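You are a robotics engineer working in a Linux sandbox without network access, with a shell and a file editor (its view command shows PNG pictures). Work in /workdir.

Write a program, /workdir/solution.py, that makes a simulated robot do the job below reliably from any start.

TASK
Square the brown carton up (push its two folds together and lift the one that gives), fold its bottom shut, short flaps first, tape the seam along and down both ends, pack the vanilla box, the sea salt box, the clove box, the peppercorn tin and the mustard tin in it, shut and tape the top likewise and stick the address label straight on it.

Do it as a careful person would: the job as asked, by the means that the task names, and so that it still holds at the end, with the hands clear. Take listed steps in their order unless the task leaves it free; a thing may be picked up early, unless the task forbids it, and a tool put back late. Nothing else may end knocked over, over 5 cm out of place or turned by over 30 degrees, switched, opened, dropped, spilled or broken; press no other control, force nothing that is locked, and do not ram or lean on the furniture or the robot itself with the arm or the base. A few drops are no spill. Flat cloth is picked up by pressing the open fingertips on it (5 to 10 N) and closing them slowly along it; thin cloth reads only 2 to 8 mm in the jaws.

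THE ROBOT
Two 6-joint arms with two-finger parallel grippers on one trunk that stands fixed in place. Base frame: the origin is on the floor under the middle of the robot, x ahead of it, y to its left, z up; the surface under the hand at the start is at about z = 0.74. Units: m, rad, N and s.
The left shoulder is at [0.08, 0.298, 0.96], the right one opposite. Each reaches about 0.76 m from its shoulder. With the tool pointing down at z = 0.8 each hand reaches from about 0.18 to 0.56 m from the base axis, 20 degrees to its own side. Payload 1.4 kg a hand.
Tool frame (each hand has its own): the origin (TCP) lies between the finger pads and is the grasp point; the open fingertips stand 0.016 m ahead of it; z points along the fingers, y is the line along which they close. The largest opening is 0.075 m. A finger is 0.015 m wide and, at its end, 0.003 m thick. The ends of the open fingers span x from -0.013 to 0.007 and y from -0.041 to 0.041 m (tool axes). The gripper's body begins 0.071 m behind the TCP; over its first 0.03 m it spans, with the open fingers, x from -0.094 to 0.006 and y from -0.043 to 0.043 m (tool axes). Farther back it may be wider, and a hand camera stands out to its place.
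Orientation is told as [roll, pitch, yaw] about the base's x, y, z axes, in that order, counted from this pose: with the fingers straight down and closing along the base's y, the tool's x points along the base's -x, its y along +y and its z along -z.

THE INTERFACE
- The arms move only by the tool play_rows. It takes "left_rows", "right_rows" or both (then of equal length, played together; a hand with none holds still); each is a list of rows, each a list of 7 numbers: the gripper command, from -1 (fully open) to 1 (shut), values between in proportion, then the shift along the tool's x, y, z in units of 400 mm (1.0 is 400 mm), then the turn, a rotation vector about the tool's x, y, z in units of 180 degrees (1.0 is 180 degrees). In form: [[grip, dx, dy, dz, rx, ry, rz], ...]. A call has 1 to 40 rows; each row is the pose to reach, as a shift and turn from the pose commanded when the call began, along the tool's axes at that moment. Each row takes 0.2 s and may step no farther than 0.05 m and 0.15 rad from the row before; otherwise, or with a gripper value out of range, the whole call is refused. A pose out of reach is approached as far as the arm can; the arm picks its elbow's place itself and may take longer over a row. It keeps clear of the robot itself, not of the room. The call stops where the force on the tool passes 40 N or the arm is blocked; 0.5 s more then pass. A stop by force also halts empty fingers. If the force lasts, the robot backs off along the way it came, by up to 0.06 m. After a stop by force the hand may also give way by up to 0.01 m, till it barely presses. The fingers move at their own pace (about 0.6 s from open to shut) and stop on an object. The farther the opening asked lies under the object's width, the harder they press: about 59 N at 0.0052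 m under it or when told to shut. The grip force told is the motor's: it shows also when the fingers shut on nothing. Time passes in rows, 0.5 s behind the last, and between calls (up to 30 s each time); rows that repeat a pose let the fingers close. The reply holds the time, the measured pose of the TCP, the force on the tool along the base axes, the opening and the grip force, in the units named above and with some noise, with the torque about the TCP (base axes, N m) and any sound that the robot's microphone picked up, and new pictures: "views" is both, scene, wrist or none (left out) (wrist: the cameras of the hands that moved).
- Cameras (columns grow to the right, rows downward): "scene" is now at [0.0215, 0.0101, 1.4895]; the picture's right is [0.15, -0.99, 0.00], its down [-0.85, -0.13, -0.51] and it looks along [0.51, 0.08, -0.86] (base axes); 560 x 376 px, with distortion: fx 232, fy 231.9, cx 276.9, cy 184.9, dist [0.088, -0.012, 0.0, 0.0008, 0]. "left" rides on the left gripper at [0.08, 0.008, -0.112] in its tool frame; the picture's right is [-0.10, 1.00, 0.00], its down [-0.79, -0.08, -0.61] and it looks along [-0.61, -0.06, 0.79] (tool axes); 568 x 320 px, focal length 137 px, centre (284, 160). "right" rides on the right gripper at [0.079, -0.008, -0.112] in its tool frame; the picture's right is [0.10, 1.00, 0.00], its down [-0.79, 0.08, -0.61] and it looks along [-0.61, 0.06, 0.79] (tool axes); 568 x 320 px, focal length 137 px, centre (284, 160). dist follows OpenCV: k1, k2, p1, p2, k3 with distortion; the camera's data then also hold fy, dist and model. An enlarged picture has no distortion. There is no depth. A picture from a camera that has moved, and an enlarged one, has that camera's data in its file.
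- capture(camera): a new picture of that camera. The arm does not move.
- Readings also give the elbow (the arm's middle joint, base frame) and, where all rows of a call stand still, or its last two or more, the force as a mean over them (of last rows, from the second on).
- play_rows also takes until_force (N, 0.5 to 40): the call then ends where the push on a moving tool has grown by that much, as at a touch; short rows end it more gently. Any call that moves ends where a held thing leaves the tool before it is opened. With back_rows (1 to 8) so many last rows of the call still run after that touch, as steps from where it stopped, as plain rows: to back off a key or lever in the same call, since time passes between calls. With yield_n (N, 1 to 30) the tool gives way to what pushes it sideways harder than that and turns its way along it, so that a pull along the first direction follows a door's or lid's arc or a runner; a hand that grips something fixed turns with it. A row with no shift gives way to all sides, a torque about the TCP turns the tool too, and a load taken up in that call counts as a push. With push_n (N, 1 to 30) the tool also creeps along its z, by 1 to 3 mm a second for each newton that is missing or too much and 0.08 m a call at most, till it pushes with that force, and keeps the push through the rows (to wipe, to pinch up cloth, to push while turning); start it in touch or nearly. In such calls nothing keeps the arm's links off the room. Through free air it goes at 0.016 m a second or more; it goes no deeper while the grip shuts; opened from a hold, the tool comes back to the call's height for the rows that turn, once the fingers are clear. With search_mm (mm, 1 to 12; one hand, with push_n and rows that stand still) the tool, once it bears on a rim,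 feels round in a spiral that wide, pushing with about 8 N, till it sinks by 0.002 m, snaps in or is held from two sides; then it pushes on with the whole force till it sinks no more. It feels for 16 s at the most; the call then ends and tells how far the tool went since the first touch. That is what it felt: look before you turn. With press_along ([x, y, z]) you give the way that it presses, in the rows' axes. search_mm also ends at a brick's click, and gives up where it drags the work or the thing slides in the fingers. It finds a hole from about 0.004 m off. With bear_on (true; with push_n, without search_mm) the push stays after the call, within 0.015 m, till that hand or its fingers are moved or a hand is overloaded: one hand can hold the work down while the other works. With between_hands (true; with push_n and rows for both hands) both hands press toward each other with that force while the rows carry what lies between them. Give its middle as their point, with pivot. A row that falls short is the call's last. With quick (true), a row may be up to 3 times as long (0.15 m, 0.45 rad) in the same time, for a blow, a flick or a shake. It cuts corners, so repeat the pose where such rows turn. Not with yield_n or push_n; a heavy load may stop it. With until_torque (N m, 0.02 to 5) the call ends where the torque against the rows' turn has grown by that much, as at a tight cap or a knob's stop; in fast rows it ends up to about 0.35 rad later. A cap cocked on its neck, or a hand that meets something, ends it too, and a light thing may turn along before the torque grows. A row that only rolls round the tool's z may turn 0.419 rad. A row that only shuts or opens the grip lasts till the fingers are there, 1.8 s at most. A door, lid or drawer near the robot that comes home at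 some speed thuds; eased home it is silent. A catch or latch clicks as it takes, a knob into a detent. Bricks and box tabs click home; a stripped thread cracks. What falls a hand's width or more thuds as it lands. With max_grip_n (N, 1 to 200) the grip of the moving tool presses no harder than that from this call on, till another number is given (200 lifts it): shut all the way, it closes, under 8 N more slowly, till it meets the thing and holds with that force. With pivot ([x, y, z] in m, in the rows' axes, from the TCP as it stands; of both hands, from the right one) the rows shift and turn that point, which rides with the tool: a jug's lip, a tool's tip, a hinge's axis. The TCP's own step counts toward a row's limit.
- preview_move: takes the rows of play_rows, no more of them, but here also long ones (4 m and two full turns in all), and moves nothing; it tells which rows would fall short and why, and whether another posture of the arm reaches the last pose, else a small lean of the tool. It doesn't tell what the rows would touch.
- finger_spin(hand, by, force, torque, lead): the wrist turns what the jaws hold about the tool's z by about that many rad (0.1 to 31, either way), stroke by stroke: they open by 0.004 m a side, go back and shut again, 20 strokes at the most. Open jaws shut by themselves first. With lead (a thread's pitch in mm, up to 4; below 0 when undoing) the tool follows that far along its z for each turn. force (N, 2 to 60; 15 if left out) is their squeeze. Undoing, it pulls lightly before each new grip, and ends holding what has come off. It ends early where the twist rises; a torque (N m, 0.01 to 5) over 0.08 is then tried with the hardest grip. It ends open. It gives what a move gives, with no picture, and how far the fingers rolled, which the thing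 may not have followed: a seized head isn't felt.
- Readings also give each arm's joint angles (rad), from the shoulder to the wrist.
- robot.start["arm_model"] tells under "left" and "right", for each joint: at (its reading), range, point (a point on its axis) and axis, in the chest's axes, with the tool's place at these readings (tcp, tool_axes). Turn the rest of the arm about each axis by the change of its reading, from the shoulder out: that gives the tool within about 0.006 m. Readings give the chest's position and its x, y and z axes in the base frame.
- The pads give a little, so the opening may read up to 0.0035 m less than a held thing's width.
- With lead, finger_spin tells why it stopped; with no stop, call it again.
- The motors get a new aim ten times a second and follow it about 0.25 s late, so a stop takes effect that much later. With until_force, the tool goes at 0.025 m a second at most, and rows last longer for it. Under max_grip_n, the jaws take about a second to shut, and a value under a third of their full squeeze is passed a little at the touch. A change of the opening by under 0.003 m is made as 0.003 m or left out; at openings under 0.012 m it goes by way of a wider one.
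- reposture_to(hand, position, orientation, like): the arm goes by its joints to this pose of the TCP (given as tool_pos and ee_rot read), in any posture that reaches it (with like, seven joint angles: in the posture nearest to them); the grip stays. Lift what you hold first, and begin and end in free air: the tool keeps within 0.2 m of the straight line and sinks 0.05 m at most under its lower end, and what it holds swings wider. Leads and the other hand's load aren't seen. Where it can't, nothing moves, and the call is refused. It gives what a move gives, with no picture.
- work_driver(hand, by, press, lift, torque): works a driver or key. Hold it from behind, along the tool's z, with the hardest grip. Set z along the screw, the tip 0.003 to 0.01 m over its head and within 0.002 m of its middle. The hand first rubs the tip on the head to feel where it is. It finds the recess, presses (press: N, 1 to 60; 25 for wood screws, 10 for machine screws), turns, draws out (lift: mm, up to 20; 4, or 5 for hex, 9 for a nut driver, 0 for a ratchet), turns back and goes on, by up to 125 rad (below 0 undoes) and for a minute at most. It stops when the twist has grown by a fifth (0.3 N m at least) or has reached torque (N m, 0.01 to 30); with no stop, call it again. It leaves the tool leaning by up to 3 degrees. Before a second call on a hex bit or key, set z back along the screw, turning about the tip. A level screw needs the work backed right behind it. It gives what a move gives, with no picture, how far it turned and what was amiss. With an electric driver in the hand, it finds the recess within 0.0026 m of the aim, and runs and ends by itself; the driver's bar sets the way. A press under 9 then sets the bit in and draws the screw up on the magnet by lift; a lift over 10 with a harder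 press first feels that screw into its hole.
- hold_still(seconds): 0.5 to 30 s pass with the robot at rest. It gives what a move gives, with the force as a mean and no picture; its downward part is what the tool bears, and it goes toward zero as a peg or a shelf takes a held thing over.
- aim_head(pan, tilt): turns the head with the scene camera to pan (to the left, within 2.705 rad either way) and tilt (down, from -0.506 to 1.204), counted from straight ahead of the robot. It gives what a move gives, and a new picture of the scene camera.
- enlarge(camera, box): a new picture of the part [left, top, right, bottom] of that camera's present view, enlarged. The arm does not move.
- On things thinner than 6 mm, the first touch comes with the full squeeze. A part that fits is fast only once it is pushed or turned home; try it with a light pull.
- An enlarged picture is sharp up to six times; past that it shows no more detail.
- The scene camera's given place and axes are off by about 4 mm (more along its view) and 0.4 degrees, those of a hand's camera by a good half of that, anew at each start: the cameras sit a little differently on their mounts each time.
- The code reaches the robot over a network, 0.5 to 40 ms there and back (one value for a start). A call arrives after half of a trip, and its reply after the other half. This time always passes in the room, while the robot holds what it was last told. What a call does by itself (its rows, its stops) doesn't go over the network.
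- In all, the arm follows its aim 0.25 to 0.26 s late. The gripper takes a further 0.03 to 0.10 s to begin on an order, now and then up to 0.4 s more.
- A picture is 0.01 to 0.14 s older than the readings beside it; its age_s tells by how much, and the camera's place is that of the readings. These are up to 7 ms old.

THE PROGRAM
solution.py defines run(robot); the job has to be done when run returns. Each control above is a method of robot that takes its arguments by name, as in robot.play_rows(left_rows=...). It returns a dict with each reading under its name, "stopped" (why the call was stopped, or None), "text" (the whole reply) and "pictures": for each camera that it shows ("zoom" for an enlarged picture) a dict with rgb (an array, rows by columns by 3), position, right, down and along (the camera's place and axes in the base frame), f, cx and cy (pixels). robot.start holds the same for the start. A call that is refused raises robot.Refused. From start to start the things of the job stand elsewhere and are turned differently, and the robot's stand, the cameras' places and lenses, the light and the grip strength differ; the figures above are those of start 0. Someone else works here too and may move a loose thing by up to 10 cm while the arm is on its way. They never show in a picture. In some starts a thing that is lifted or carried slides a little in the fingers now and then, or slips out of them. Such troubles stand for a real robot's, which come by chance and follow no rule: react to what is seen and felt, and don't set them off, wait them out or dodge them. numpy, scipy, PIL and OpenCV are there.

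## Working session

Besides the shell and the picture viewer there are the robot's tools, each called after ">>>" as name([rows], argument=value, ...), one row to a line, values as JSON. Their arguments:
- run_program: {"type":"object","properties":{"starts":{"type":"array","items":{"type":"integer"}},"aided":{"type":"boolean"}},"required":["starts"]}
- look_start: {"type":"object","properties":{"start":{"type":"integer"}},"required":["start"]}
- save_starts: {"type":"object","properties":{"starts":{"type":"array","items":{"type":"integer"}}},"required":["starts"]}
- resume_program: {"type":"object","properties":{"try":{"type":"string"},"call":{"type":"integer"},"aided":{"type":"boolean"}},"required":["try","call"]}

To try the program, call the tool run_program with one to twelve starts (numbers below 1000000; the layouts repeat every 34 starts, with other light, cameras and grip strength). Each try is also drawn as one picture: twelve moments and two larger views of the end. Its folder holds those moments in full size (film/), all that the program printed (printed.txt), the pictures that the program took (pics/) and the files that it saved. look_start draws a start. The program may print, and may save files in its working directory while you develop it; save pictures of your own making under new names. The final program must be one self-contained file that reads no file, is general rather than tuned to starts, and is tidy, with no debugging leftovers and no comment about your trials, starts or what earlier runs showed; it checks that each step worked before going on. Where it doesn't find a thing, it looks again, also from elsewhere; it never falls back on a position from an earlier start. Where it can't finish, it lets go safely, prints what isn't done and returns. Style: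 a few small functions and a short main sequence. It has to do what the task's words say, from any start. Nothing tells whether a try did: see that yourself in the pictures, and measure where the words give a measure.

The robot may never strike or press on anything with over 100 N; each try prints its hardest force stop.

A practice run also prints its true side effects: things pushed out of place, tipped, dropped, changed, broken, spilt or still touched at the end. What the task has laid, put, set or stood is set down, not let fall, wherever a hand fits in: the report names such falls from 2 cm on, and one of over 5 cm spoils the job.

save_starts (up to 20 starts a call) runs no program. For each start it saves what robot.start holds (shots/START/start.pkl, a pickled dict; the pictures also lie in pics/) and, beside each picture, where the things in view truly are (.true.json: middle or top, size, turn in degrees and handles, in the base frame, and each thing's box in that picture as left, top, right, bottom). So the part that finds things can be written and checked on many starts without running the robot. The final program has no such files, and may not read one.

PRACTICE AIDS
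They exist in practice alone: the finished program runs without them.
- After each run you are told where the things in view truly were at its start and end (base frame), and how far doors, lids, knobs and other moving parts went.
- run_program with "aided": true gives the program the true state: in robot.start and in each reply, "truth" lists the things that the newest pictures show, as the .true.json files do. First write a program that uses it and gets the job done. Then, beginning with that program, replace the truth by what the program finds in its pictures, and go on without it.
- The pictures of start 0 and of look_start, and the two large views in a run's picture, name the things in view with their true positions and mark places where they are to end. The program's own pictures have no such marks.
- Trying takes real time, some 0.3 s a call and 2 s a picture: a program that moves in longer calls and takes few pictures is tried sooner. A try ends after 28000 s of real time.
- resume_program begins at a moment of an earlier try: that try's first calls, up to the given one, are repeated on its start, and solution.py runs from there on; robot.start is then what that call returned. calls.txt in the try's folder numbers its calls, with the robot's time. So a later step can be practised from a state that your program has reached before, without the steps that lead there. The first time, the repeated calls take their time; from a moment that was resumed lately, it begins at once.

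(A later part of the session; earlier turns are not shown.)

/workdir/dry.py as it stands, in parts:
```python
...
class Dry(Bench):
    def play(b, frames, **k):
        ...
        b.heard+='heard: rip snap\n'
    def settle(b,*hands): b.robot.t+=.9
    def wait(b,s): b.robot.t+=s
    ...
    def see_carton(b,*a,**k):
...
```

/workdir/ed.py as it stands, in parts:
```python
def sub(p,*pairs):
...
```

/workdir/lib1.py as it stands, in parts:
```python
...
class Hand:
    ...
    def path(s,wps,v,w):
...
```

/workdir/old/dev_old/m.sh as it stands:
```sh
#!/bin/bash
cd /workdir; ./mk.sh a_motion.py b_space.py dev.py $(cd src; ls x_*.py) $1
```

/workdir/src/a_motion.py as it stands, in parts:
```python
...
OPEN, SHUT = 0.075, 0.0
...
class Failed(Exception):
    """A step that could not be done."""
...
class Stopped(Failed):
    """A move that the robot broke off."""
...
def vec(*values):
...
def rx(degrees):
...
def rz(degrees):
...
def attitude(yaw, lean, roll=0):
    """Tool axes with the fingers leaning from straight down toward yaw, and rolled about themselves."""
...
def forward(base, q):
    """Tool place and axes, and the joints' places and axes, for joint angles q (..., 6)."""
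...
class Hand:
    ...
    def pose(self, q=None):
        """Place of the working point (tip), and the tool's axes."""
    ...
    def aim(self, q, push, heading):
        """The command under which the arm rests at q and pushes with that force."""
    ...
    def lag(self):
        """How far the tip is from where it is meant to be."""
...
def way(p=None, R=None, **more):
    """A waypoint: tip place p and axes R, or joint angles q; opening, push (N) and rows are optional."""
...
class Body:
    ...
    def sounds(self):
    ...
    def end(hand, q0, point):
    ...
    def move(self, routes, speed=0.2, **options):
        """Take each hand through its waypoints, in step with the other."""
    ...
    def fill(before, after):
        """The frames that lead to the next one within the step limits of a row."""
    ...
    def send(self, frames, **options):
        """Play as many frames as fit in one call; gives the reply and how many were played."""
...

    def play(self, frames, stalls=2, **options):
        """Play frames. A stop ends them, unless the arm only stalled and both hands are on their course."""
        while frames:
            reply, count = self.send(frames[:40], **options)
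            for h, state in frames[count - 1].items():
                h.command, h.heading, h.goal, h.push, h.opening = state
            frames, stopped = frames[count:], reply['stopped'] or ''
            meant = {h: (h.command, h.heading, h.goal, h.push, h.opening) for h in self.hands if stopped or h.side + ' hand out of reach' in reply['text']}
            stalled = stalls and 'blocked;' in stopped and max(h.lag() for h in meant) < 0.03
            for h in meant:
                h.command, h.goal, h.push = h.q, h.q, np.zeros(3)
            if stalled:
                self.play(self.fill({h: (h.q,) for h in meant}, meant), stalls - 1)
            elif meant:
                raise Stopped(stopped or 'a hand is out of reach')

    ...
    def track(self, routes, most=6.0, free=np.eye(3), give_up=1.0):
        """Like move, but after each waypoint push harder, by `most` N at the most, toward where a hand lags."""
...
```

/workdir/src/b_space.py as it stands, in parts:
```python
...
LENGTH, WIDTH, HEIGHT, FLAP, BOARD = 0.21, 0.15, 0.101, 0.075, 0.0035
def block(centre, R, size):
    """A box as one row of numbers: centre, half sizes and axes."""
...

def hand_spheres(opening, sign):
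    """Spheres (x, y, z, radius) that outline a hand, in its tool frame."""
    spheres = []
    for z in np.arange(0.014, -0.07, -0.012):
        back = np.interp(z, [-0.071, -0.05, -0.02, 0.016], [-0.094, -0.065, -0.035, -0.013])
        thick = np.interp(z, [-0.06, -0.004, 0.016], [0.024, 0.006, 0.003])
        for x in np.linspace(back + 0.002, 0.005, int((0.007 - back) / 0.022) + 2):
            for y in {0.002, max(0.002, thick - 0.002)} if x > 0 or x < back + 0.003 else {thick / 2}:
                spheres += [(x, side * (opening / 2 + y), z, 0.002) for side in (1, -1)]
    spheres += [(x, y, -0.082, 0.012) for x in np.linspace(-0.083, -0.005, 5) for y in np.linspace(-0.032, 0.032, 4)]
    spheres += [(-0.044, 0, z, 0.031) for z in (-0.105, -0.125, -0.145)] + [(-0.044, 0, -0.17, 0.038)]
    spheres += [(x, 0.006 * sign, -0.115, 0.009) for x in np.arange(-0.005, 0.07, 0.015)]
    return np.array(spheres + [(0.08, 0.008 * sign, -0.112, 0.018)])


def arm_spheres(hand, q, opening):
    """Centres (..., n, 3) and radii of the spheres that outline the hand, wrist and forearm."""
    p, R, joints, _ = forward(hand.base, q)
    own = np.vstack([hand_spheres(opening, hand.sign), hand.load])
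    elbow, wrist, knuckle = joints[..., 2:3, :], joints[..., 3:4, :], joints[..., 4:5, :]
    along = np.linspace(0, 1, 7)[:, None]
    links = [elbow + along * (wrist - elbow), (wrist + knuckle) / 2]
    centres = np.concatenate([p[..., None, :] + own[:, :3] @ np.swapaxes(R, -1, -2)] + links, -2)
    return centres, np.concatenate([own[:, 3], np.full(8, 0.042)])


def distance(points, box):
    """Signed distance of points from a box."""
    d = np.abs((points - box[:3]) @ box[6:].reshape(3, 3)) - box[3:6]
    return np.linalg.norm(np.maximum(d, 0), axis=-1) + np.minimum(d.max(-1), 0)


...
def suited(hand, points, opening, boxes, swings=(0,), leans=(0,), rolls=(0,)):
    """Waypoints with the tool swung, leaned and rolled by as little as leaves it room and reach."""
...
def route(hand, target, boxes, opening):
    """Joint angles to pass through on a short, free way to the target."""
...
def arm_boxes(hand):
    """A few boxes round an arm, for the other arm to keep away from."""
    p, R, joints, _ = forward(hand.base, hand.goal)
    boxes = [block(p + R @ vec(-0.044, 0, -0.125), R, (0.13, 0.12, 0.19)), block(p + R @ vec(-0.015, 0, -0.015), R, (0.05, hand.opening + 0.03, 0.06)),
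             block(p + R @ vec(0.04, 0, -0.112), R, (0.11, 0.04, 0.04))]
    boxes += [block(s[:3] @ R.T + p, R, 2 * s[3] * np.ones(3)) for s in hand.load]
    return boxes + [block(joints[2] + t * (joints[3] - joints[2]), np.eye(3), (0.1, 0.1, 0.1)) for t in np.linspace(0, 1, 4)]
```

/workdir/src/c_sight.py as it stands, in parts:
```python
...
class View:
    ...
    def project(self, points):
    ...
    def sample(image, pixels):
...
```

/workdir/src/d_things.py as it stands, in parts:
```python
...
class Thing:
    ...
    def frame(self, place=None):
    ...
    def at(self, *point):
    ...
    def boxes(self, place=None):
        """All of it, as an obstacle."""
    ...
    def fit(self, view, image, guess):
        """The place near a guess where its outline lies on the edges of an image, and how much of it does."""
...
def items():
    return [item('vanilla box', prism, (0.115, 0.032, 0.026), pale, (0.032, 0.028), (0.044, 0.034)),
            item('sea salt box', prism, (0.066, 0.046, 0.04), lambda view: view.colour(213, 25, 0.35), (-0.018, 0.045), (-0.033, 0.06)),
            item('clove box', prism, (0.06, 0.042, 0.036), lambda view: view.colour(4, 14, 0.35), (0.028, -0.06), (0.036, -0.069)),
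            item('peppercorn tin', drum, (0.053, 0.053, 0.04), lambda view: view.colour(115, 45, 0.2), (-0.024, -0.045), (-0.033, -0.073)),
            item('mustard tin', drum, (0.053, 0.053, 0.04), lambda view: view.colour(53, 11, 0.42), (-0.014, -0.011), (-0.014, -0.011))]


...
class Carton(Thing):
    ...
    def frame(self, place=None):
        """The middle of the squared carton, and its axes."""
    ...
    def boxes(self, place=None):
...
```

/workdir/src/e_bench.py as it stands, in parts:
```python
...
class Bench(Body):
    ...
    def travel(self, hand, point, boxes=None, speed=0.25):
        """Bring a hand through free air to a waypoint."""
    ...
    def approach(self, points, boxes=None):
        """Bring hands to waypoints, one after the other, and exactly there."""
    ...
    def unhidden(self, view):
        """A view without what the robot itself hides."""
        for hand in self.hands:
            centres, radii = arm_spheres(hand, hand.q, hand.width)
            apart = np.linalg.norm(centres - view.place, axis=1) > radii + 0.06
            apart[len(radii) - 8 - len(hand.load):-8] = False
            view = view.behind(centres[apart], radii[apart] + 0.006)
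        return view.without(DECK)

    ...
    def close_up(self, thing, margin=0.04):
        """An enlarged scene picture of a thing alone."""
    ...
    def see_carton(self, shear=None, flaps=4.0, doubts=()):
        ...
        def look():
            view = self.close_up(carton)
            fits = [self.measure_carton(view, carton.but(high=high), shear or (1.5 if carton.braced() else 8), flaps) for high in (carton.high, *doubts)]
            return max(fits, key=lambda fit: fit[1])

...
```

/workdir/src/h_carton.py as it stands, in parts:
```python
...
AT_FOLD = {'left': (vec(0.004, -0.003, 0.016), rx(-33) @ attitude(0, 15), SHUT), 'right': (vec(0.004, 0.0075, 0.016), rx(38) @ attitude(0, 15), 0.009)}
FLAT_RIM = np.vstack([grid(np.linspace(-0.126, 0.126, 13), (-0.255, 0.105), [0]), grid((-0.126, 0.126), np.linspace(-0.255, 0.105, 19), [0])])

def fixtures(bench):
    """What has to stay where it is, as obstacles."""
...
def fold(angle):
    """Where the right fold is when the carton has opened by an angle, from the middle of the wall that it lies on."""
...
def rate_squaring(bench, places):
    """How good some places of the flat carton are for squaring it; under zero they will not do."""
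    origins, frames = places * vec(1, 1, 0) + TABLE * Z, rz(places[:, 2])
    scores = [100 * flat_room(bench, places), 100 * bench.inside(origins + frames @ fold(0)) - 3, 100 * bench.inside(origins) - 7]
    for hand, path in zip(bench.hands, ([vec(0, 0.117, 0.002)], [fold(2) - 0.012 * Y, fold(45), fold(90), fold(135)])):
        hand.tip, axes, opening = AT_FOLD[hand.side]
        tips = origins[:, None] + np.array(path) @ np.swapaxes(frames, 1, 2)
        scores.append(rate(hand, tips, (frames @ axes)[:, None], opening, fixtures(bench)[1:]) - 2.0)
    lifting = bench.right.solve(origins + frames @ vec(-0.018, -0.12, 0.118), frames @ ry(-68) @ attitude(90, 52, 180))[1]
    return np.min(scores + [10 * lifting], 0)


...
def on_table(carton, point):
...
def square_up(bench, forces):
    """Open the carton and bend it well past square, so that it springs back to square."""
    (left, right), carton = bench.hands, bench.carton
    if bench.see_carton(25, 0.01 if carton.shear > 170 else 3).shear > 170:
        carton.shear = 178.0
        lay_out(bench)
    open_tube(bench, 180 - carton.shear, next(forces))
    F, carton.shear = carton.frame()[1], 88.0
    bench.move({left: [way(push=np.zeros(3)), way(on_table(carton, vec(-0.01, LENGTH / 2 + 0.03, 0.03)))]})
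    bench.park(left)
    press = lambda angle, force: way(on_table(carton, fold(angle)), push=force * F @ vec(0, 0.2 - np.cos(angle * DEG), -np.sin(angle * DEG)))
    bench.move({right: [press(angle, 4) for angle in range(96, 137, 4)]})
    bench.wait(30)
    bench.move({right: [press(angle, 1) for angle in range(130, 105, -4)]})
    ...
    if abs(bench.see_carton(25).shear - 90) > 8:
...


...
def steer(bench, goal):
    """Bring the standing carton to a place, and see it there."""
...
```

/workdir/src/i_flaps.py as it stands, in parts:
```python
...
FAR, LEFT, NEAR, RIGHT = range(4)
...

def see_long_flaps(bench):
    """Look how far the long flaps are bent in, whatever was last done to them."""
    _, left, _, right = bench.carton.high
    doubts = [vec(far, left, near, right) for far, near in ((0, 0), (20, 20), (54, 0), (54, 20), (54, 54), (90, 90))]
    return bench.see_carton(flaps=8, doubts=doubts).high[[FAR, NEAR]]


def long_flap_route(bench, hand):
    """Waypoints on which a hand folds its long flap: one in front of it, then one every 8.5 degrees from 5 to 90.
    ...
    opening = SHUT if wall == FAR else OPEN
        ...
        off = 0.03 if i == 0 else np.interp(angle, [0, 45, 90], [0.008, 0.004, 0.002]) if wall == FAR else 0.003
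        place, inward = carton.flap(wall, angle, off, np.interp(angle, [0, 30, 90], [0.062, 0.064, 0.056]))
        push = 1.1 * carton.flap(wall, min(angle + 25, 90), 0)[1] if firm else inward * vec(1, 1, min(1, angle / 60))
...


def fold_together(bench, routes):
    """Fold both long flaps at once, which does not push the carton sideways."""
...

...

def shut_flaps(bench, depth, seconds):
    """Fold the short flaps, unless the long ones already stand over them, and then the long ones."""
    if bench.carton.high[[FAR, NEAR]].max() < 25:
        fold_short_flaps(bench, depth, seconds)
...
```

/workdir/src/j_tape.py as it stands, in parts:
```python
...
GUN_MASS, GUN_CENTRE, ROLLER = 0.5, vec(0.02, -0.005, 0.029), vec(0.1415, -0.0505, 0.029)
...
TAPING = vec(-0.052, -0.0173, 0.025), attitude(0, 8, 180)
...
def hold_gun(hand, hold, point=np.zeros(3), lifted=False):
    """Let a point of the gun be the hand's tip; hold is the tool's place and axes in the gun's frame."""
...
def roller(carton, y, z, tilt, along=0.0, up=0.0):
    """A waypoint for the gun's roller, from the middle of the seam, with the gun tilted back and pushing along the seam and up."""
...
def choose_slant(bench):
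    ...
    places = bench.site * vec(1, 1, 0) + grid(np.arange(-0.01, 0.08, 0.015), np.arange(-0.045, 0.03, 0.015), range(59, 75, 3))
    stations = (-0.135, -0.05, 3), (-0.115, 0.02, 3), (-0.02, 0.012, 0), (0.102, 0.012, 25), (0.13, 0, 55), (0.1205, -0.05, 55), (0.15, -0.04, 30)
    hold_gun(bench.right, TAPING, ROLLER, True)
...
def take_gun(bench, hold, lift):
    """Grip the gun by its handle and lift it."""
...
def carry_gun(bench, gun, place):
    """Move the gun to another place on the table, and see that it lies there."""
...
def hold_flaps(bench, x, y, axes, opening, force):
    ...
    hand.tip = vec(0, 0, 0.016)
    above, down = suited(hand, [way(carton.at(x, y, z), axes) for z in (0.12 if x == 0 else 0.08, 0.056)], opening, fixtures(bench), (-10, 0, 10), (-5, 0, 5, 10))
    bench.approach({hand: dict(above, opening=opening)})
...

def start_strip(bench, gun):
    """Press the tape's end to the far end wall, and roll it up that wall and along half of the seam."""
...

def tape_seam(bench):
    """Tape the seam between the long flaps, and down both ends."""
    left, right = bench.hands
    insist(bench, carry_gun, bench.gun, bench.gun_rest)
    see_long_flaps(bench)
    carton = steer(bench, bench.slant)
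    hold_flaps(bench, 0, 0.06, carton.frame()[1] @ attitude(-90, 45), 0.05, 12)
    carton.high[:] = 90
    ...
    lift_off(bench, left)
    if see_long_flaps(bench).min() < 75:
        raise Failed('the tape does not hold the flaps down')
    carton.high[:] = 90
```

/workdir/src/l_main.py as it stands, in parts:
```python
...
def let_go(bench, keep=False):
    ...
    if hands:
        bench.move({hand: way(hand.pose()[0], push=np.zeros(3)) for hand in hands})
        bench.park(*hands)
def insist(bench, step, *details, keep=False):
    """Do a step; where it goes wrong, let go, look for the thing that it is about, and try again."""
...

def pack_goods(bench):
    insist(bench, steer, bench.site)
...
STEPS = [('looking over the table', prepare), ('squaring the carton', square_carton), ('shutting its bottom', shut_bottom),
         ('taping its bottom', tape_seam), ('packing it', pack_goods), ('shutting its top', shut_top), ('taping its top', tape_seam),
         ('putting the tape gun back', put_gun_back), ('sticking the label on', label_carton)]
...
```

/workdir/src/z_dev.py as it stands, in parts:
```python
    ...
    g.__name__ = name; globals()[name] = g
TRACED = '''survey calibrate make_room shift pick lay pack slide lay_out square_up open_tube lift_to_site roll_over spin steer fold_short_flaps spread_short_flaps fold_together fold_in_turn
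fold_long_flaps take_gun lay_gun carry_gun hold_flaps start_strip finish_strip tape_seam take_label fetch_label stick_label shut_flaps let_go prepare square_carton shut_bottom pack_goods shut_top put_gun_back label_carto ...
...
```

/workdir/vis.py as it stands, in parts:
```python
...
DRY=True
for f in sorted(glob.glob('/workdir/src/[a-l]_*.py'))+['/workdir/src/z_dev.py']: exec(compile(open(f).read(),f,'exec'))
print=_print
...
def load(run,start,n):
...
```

View /workdir/pics/a.png

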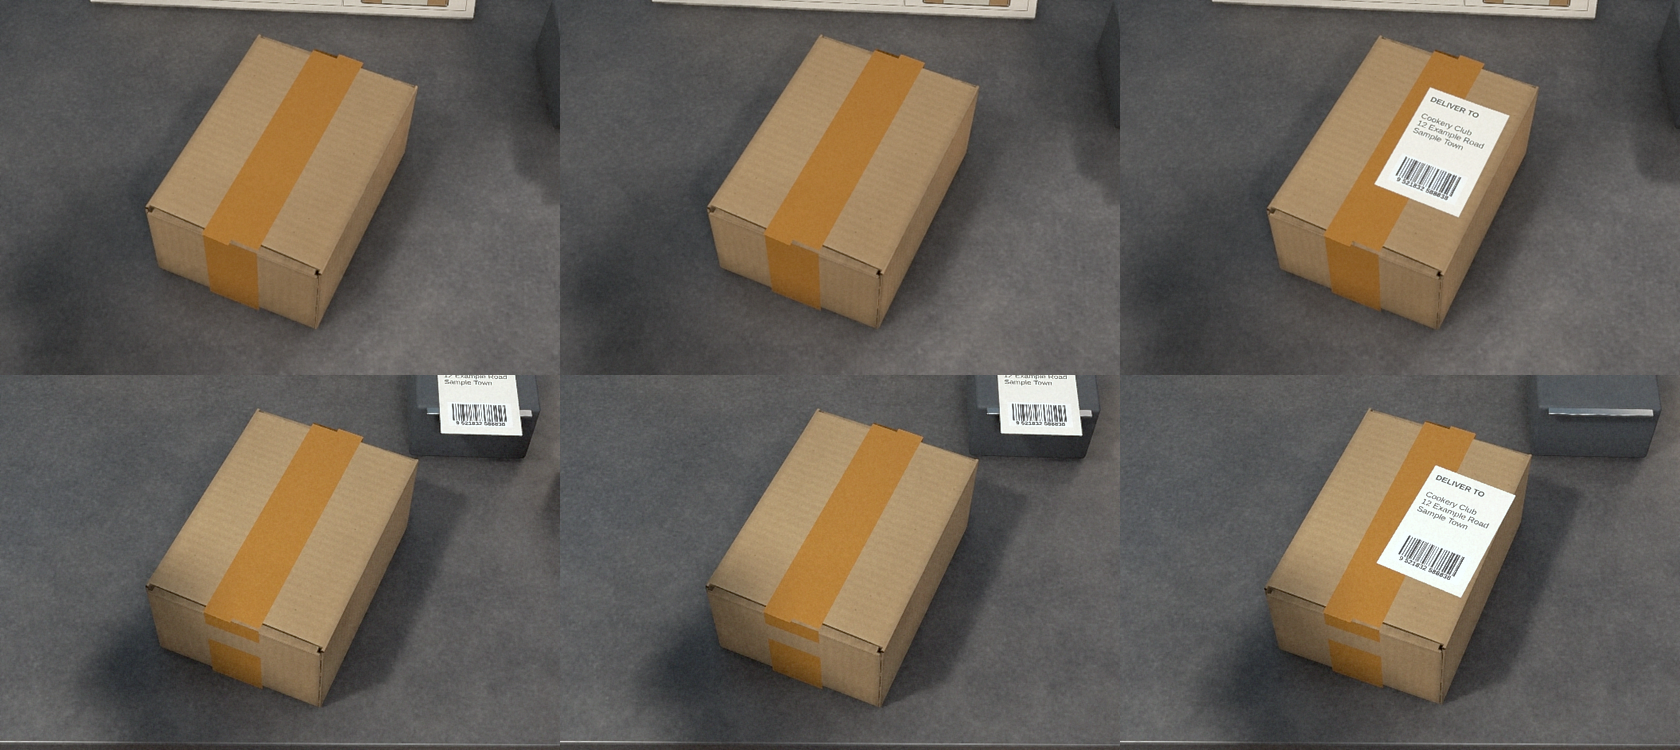

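```bash
cd /workdir; cp -r src old/src_057; cat ed.py; cat > /tmp/e.py <<'E'
import sys; sys.path.insert(0,'/workdir')
from ed import sub
sub('a_motion.py',
 (('    def play(self, frames, stalls=2', '    def settle('), '''    def play(self, frames, stalls=3, **options):
        """Play frames. A stop ends them, unless an arm only stalled near its course: then both take up their loads again and go on."""
        while frames:
            reply, count = self.send(frames[:40], **options)
            for h, state in frames[count - 1].items():
                h.command, h.heading, h.goal, h.push, h.opening = state
            frames, stopped = frames[count:], reply['stopped'] or ''
            halted = [h for h in self.hands if stopped or h.side + ' hand out of reach' in reply['text']]
            stalled = stalls and 'blocked;' in stopped and all(h.lag() < 0.03 + 0.05 * h.mass for h in halted)
            again = {h: (h.aim(h.q, h.push, h.heading), h.heading, h.q, h.push, h.opening) for h in halted}
            for h in halted:
                h.command, h.goal, h.push = h.q, h.q, np.zeros(3)
            if stalled:
                stalls -= 1
                self.play(self.fill({h: (h.q,) for h in halted}, again), stalls)
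                frames = frames and self.fill({h: (h.command,) for h in halted}, frames[0]) + frames[1:]
            elif halted:
                raise Stopped(stopped or 'a hand is out of reach')

'''))
sub('b_space.py',
 (('def arm_spheres', 'def distance'), '''def arm_spheres(hand, q, opening):
    """Centres (..., n, 3) and radii of the spheres that outline the forearm, the wrist with its motor, the hand and its load."""
    p, R, joints, axes = forward(hand.base, q)
    own = np.vstack([hand_spheres(opening, hand.sign), hand.load])
    elbow, wrist, knuckle = joints[..., 2:3, :], joints[..., 3:4, :], joints[..., 4:5, :]
    motor = knuckle + MOTOR[:, :3] @ np.stack([axes[..., 4, :], axes[..., 3, :], np.cross(axes[..., 4, :], axes[..., 3, :])], -2)
    links = [elbow + np.linspace(0, 1, 7)[:, None] * (wrist - elbow), (wrist + knuckle) / 2, motor]
    centres = np.concatenate(links + [p[..., None, :] + own[:, :3] @ np.swapaxes(R, -1, -2)], -2)
    return centres, np.concatenate([np.full(8, 0.042), MOTOR[:, 3], own[:, 3]])


'''),
 ("\n\ndef hand_spheres", "MOTOR = np.array([[-0.035, 0, 0, 0.032]] + [[*rx(angle) @ vec(-0.059, 0.021, 0), 0.012] for angle in range(0, 360, 45)])\n\n\ndef hand_spheres"),
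 ("    p, R, joints, _ = forward(hand.base, hand.goal)", "    p, R, joints, axes = forward(hand.base, hand.goal)"),
 ("R, (0.11, 0.04, 0.04))]", "R, (0.11, 0.04, 0.04)), block(joints[4] - 0.04 * axes[4], R, (0.07, 0.06, 0.06))]"))
sub('e_bench.py',
 ("apart[len(radii) - 8 - len(hand.load):-8] = False", "apart[len(radii) - len(hand.load):] = False"),
 ("            return max(fits, key=lambda fit: fit[1])", "            return max(fits, key=lambda fit: fit[1] + 0.04 * (fit is fits[0]))"))
sub('d_things.py', ("(-0.014, -0.011), (-0.014, -0.011)", "(-0.015, -0.013), (-0.015, -0.013)"))
sub('h_carton.py',
 ("([vec(0, 0.117, 0.002)], [fold(2)", "([vec(0, 0.117, 0.002), OFF_FOLD], [fold(2)"),
 ("way(on_table(carton, vec(-0.01, LENGTH / 2 + 0.03, 0.03)))", "way(on_table(carton, OFF_FOLD))"),
 ("FLAT_RIM = ", "OFF_FOLD = vec(0.004, 0.13, 0.02)\nFLAT_RIM = "))
sub('i_flaps.py',
 (('def see_long_flaps', 'def long_flap_route'), '''def see_long_flaps(bench):
    """Look how far the long flaps are bent in, whatever was last done to them."""
    _, left, _, right = bench.carton.high
    doubts = [vec(far, left, near, right) for far, near in ((0, 0), (15, 0), (15, 15), (54, 0), (54, 25), (54, 54))]
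    return bench.see_carton(flaps=8, doubts=doubts).high[[FAR, NEAR]]


'''),
 ("[0.062, 0.064, 0.056]))", "[0.062, 0.064, 0.056]) - 0.005 * (firm and wall == NEAR))"),
 (('def fold_together', 'def shut_flaps'), '''def pressed_shut(bench, hand, force):
    """Press a long flap down, and feel that it lies level."""
    bench.move({hand: way(push=-force * Z)})
    if hand.pose()[0][2] > bench.carton.at(0, 0, HEIGHT / 2 + 0.016)[2] or hand.lag() > 0.03:
        raise Failed('a long flap did not close')
    bench.carton.high[FAR if hand is bench.left else NEAR] = 54


def fold_together(bench, routes):
    """Fold both long flaps at once, which does not push the carton sideways."""
    bench.approach({hand: route[0] for hand, route in routes.items()})
    bench.track({hand: route[1:] for hand, route in routes.items()}, give_up=0.03)
    bench.move({hand: way(push=-6.5 * Z) for hand in routes})


def cover_short_flaps(bench, routes):
    """Fold the far flap halfway while the open right hand keeps the short flaps down.
    That hand goes down nearly upright to pass the near flap's edge, and then leans back from the left one."""
    (left, right), carton = bench.hands, bench.carton
    over = lambda z, lean, force=0, x=-0.032: way(carton.at(x, 0, 0.05 + z), carton.frame()[1] @ attitude(0, lean), push=-force * Z)
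    plug = suited(right, [over(0.06, 14), over(0.018, 14), over(-0.012, 14, 5), over(-0.012, 14, 5), over(-0.012, 27, 5),
                          over(0.02, 27), over(0.04, 27), over(0.1, 27, x=-0.05)], OPEN, fixtures(bench), leans=(0, 3, 6))
    bench.approach({right: dict(plug[0], opening=OPEN), left: routes[left][0]})
    bench.move({right: plug[1]}, 0.06)
    bench.track({right: plug[2:5]}, 6.0, np.diag([0, 0, 1.0]))
    if right.pose()[0][2] > plug[4]['p'][2] + 0.011:
        raise Failed('the short flaps do not go down')
    bench.track({left: routes[left][1:8]}, give_up=0.03)
    bench.move({left: way(left.pose()[0], push=carton.frame()[1] @ vec(-2.5, 0, -5))})
    bench.move({right: plug[5:] + [way(carton.at(-0.11, 0, 0.16), routes[right][0]['R']), routes[right][0]]}, 0.09)
    bench.settle(right)


def fold_in_turn(bench, routes):
    """Fold the far flap, and then the near one while the left hand holds the carton down."""
    (left, right), covered = bench.hands, bench.carton.high[FAR] > 40
    if covered:
        bench.approach({hand: route[0] for hand, route in routes.items()})
    else:
        cover_short_flaps(bench, routes)
    bench.track({left: routes[left][1 if covered else 8:]}, give_up=0.03)
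    pressed_shut(bench, left, 11)
    bench.track({right: routes[right][1:]}, give_up=0.03)


def fold_long_flaps(bench):
    """Fold both long flaps over the short ones, and hold them till their creases have set."""
    carton = steer(bench, bench.slant)
    routes = {hand: long_flap_route(bench, hand) for hand in bench.hands[::-1]}
    try:
        (fold_in_turn if carton.low.min() > 60 else fold_together)(bench, routes)
        for hand in routes:
            pressed_shut(bench, hand, 6.5)
        bench.wait(30)
    finally:
        bench.move({hand: [way(hand.pose()[0], push=np.zeros(3))] + [way(point['p']) for point in route[-2:5:-2] if point['p'][2] > hand.pose()[0][2]]
                    + [way(carton.at(0.07 * hand.sign, 0, 0.15))] for hand, route in routes.items()}, 0.1)
        angles = see_long_flaps(bench)
    if angles.min() < 35:
        raise Failed('the long flaps sprang open')


'''),
 ("max() < 25:", "max() < 10:"))
sub('j_tape.py',
 (('def start_strip', 'def tape_seam'), '''def bracing(bench, along, force):
    """A waypoint for the left hand where it is, pushing along the seam and down."""
    return way(push=bench.carton.frame()[1] @ vec(0, along, -force))


def start_strip(bench, gun):
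    """Press the tape's end to the far end wall, and roll it up that wall and along half of the seam."""
    (left, right), carton, at = bench.hands, bench.carton, lambda *station: roller(bench.carton, *station)
    if right not in bench.held:
        carry_gun(bench, gun, bench.gun_rest)
        take_gun(bench, TAPING, 0.12)
    hold_gun(right, TAPING, ROLLER, True)
    bench.travel(right, at(-0.135, 0.06, 8), bench.boxes(gun), 0.12)
    bench.move({right: [at(-0.14, 0.03, 3), way(rows=2)]}, 0.06)
    bench.settle(right)
    bench.move({right: [at(-0.137, -0.048, 3), at(-0.1205, -0.048, 3)]}, 0.04)
    bench.move({right: [at(-0.1205, -0.048, 3, 8.5), way(rows=3), at(-0.1205, -0.006, 3, 8.5)], left: bracing(bench, -4, 16)}, 0.04)
    slid = (right.pose()[0] - right.pose(right.goal)[0]) @ carton.frame()[1] @ Y
    carton.place = carton.place + rz(carton.place[2]) @ Y * max(slid - 0.01, 0)
    bench.heard = ''
    bench.move({right: [at(-0.1205, 0, 3, 2), at(-0.115, 0.02, 3), at(-0.095, 0.02, 0), at(-0.095, 0.012, 0, 0, -7), at(-0.02, 0.012, 0, 0, -7)],
                left: bracing(bench, 0, 12)}, 0.04)
    if 'rip' not in bench.sounds():
        bench.move({right: at(-0.02, 0.05, 0)}, 0.05)
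        raise Failed('the tape did not stick')


def finish_strip(bench):
    """Roll the tape along the rest of the seam and down the near end wall, and cut it by tilting the gun."""
    (left, right), at = bench.hands, lambda *station: roller(bench.carton, *station)
    bench.move({right: [at(0.05, 0.012, 5, 0, -7), at(0.102, 0.012, 25, 0, -7), at(0.105, 0.012, 25), at(0.128, 0.012, 45), at(0.131, -0.02, 55)]}, 0.04)
    if right.lag() > 0.008:
        bench.move({right: at(0.131, -0.02, 55)})
        bench.settle(right)
    bench.move({right: [at(0.1205, -0.02, 55), at(0.1205, -0.02, 55, -8)], left: [way(), bracing(bench, 4.5, 18)]}, 0.03)
    bench.heard = ''
    bench.move({right: at(0.1205, -0.052, 55, -8)}, 0.04)
    for tilt in (45, 38, 30, 22, 14):
        if 'snap' not in bench.sounds():
            bench.move({right: at(0.1205, -0.052, tilt, -8)}, 0.03)
    bench.move({right: [way(push=np.zeros(3)), at(0.15, -0.04, 30)], left: bracing(bench, 0, 10)}, 0.04)
    bench.move({right: [at(0.15, 0.05, 20), at(-0.1, 0.08, 10)]}, 0.1)
    if 'snap' not in bench.sounds():
        raise Failed('the tape was not cut')


def taped(bench):
    """Whether the tape's deeper colour shows all along the seam and well down the near end."""
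    carton = bench.carton
    view, top = bench.close_up(carton), HEIGHT / 2 + BOARD
    line = [(y, top) for y in np.linspace(-0.09, 0.095, 12)] + [(LENGTH / 2 + BOARD, top - down) for down in (0.018, 0.026, 0.034)]
    depth = cv2.cvtColor(cv2.GaussianBlur(view.rgb, (0, 0), 1.5), cv2.COLOR_RGB2HSV)[..., 1]
    across = view.sample(depth, view.project(np.array([[carton.at(x, y, z) for x in (-0.055, 0.055, -0.008, 0.008)] for y, z in line])))
    return (across[:, 2:].max(1) - across[:, :2].min(1) > 0.13).all()


'''),
 ("attitude(-90, 45), 0.05, 12)", "attitude(-90, 37), 0.05, 12)"),
 ("(-10, 0, 10), (-5, 0, 5, 10))", "(-10, 0, 10), (-5, 0, 5, 10)[:4 if x else 2])"),
 ("    if see_long_flaps(bench).min() < 75:\n        raise Failed('the tape does not hold the flaps down')\n    carton.high[:] = 90\n", "    bench.see_carton(flaps=0.01)\n    if not taped(bench):\n        raise Failed('the tape does not cover the seam')\n"),
 ("def tape_seam(bench):\n    \"\"\"Tape the seam between the long flaps, and down both ends.\"\"\"\n    left, right = bench.hands\n", "def tape_seam(bench):\n    \"\"\"Tape the seam between the long flaps, and down both ends.\"\"\"\n    left = bench.left\n"),
 ("(0.1205, -0.05, 55), (0.15", "(0.1205, -0.052, 55), (0.15"),
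 ("(-0.115, 0.02, 3), (-0.02, 0.012, 0), (0.102", "(-0.135, 0.06, 8), (-0.02, 0.012, 0), (0.102"))
sub('l_main.py',
 ("way(hand.pose()[0], push=np.zeros(3)) for hand in hands})", "way(hand.pose()[0] + 0.008 * vec(1, hand.sign, 1), push=np.zeros(3)) for hand in hands})"),
 ("def pack_goods", "def tape_carton(bench):\n    insist(bench, tape_seam)\n\n\ndef pack_goods"),
 ("('taping its bottom', tape_seam)", "('taping its bottom', tape_carton)"), ("('taping its top', tape_seam)", "('taping its top', tape_carton)"))
sub('z_dev.py', ("fold_together fold_in_turn", "fold_together fold_in_turn cover_short_flaps tape_carton"))
E
python3 /tmp/e.py; cat dry.py; cat all.sh
```

```text
def sub(p,*pairs):
    p='/workdir/src/'+p; s=open(p).read()
    for a,b in pairs:
        if isinstance(a,tuple):
            i=s.index(a[0]); j=s.index(a[1],i+1) if a[1] else len(s); s=s[:i]+b+s[j:]
        else:
            assert s.count(a)==1,(p,a,s.count(a)); s=s.replace(a,b)
    open(p,'w').write(s)
from vis import *
import vis, collections; _print=vis._print
G=vars(vis); LAY=pickle.load(open('layouts.pkl','rb')); STACK=[]; FRAMES=[]
class Dry(Bench):
    def play(b, frames, **k):
        if not frames: return
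        Q={h:np.array([f[h][2] if h in f else h.goal for f in frames]) for h in b.hands}; name='/'.join(STACK[-1:]); b.robot.t+=.2*len(frames)+.5; b.robot.n+=1
        free=sys._getframe(2).f_code.co_name=='travel'; S={}
        for h in b.hands:
            op=frames[-1][h][4] if h in frames[-1] else h.opening; op=max(op,h.width if h in b.held else 0); S[h]=arm_spheres(h,Q[h],op)
            if h not in frames[0]: continue
            note=lambda k,v:b.worst.__setitem__((name,h.side[0],k),min(v,b.worst.get((name,h.side[0],k),9)))
            note('trunk',gaps(h,Q[h],op,TRUNK).min()-.002)
            mine=b.held.get(h); 
            for t in b.things(*b.packed):
                if t is b.gun and (name in('take_gun','lay_gun') and h is b.right or b.right in b.held and not isinstance(b.held[b.right],Grip)): continue
                if isinstance(mine,Grip) and mine.thing is t or name in('pick','lay') and t is DEV.get('thing'): continue
                if t is b.carton and not free and name not in('pick','lay','take_gun','lay_gun','take_label'): continue
                note(t.name[:5]+'*'*free,gaps(h,Q[h],op,t.boxes()).min()-(.008 if free else .004))
            note('joint',np.minimum(np.array([f[h][0] for f in frames])-LOW,HIGH-np.array([f[h][0] for f in frames])).min()/10-.0006)
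            note('table',gaps(h,Q[h],op,b.boxes()[:1]).min()+.004)
        (c1,r1),(c2,r2)=S.values(); k=(name,'b','arms'); b.worst[k]=min(b.worst.get(k,9),(np.linalg.norm(c1[::2,:,None]-c2[::2,None],axis=-1)-r1[:,None]-r2+.03*((np.arange(len(r2))>=len(r2)-8-len(b.right.load))&(np.arange(len(r2))<len(r2)-8))).min()-.04)
        FRAMES.append((name,{h.side:Q[h] for h in b.hands},freeze(b)))
        for h in frames[0]:
            h.command,h.heading,h.goal,h.push,h.opening=frames[-1][h]; h.q=h.goal; h.width=h.opening
            if h.opening==0:
                if h in b.held: h.width=b.held[h].width if isinstance(b.held[h],Grip) else .021
                elif name=='pick': h.width=DEV['grip'].width
                elif name=='take_gun': h.width=.021
        b.heard+='heard: rip snap\n'
    def settle(b,*hands): b.robot.t+=.9
    def wait(b,s): b.robot.t+=s
    def sight(b,h,t): return True
    def seek(b,*a): pass
    def glance(b,h): pass
    def alone(b,v,t): pass
    def see_carton(b,*a,**k):
        b.park()
        if STACK[-1]=='fold_long_flaps' and 'doubts' in k: b.carton.high[[0,2]]=54
        return b.carton
def watch(name):
    f=G[name]
    def g(b,*a,**k):
        STACK.append(name); t=time.time()
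        if name in('pick','lay'): DEV['grip']=a[0]; DEV['thing']=a[0].thing
        if name in('shift','slide','spin'): b.count[name]+=1
        try: return f(b,*a,**k)
        finally: STACK.pop(); b.cpu[name]+=time.time()-t
    g.__name__=name; G[name]=g
def _say(*a):
    e=sys.exc_info()[1]; tb=traceback.extract_tb(e.__traceback__) if e else []
    _print('   ',*a,[('%s:%d'%(f.name,f.lineno)) for f in tb if f.name not in('g','insist')][-4:])
    if os.environ.get('ONCE'): raise SystemExit
G['print']=_say
G['keep']=lambda *a:None; G['log']=lambda *a,loud=False: loud and _print('   ',STACK,*a); G['in_fingers']=lambda b,g:g; G['survey']=lambda b:b.park(wide=True)
def _cal(b,c): pass
G['find_label']=lambda v,e,a,s:(e,a); G['label_in_scene']=lambda b,e,a,s:(e,a)
G['calibrate']=_cal
for n in TRACED:
    if n in G: watch(n)
STEPS[:]=[(n,G[f.__name__]) for n,f in STEPS]
def make(i):
    r=Null(); r.start=pickle.load(open('shots/%d/start.pkl'%i,'rb')); b=DEV['b']=Dry(r); d=LAY[i]; b.low,b.high,b.carton.place=d['low'],d['high'],d['carton']
    for t,p in zip((b.leaflet,b.gun,b.label,*b.items),d['places']): t.place=p
    b.worst={}; b.count=collections.Counter(); b.cpu=collections.Counter(); FRAMES.clear(); return b
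def go(i,steps=None):
    b=make(i); t=time.time()
    try:
        for n,f in STEPS[:steps]: f(b)
        end='ok'
    except Failed as e: end='FAILED %s: %s'%(n,e)
    print(i,end,'t%.0f cpu%.0f'%(b.robot.t,time.time()-t),'site',b.site[:2],b.slant,b.gun_rest,*['%s%d'%x for x in b.count.items()],'|',*['%s:%s:%s%.0f'%(*k,v*1e3) for k,v in b.worst.items() if v<-.0005],flush=True); return b
if __name__=='__main__':
    for i in (sys.argv[2:] or sorted(LAY)): go(int(i),int(sys.argv[1]))
#!/bin/bash
# ./all.sh steps [layouts]
S=$1; shift; L=${@:-$(python -c "import pickle;print(*sorted(pickle.load(open('/workdir/layouts.pkl','rb'))))")}
echo $L | tr ' ' '\n' | ONCE=1 xargs -P2 -I{} sh -c "python dry.py $S {} 2>&1 | tail -3 | tr '\n' ' ' | sed 's/^ */{}: /' > /tmp/dry_{}.txt; echo >> /tmp/dry_{}.txt"
for i in $L; do cat /tmp/dry_$i.txt; done
```

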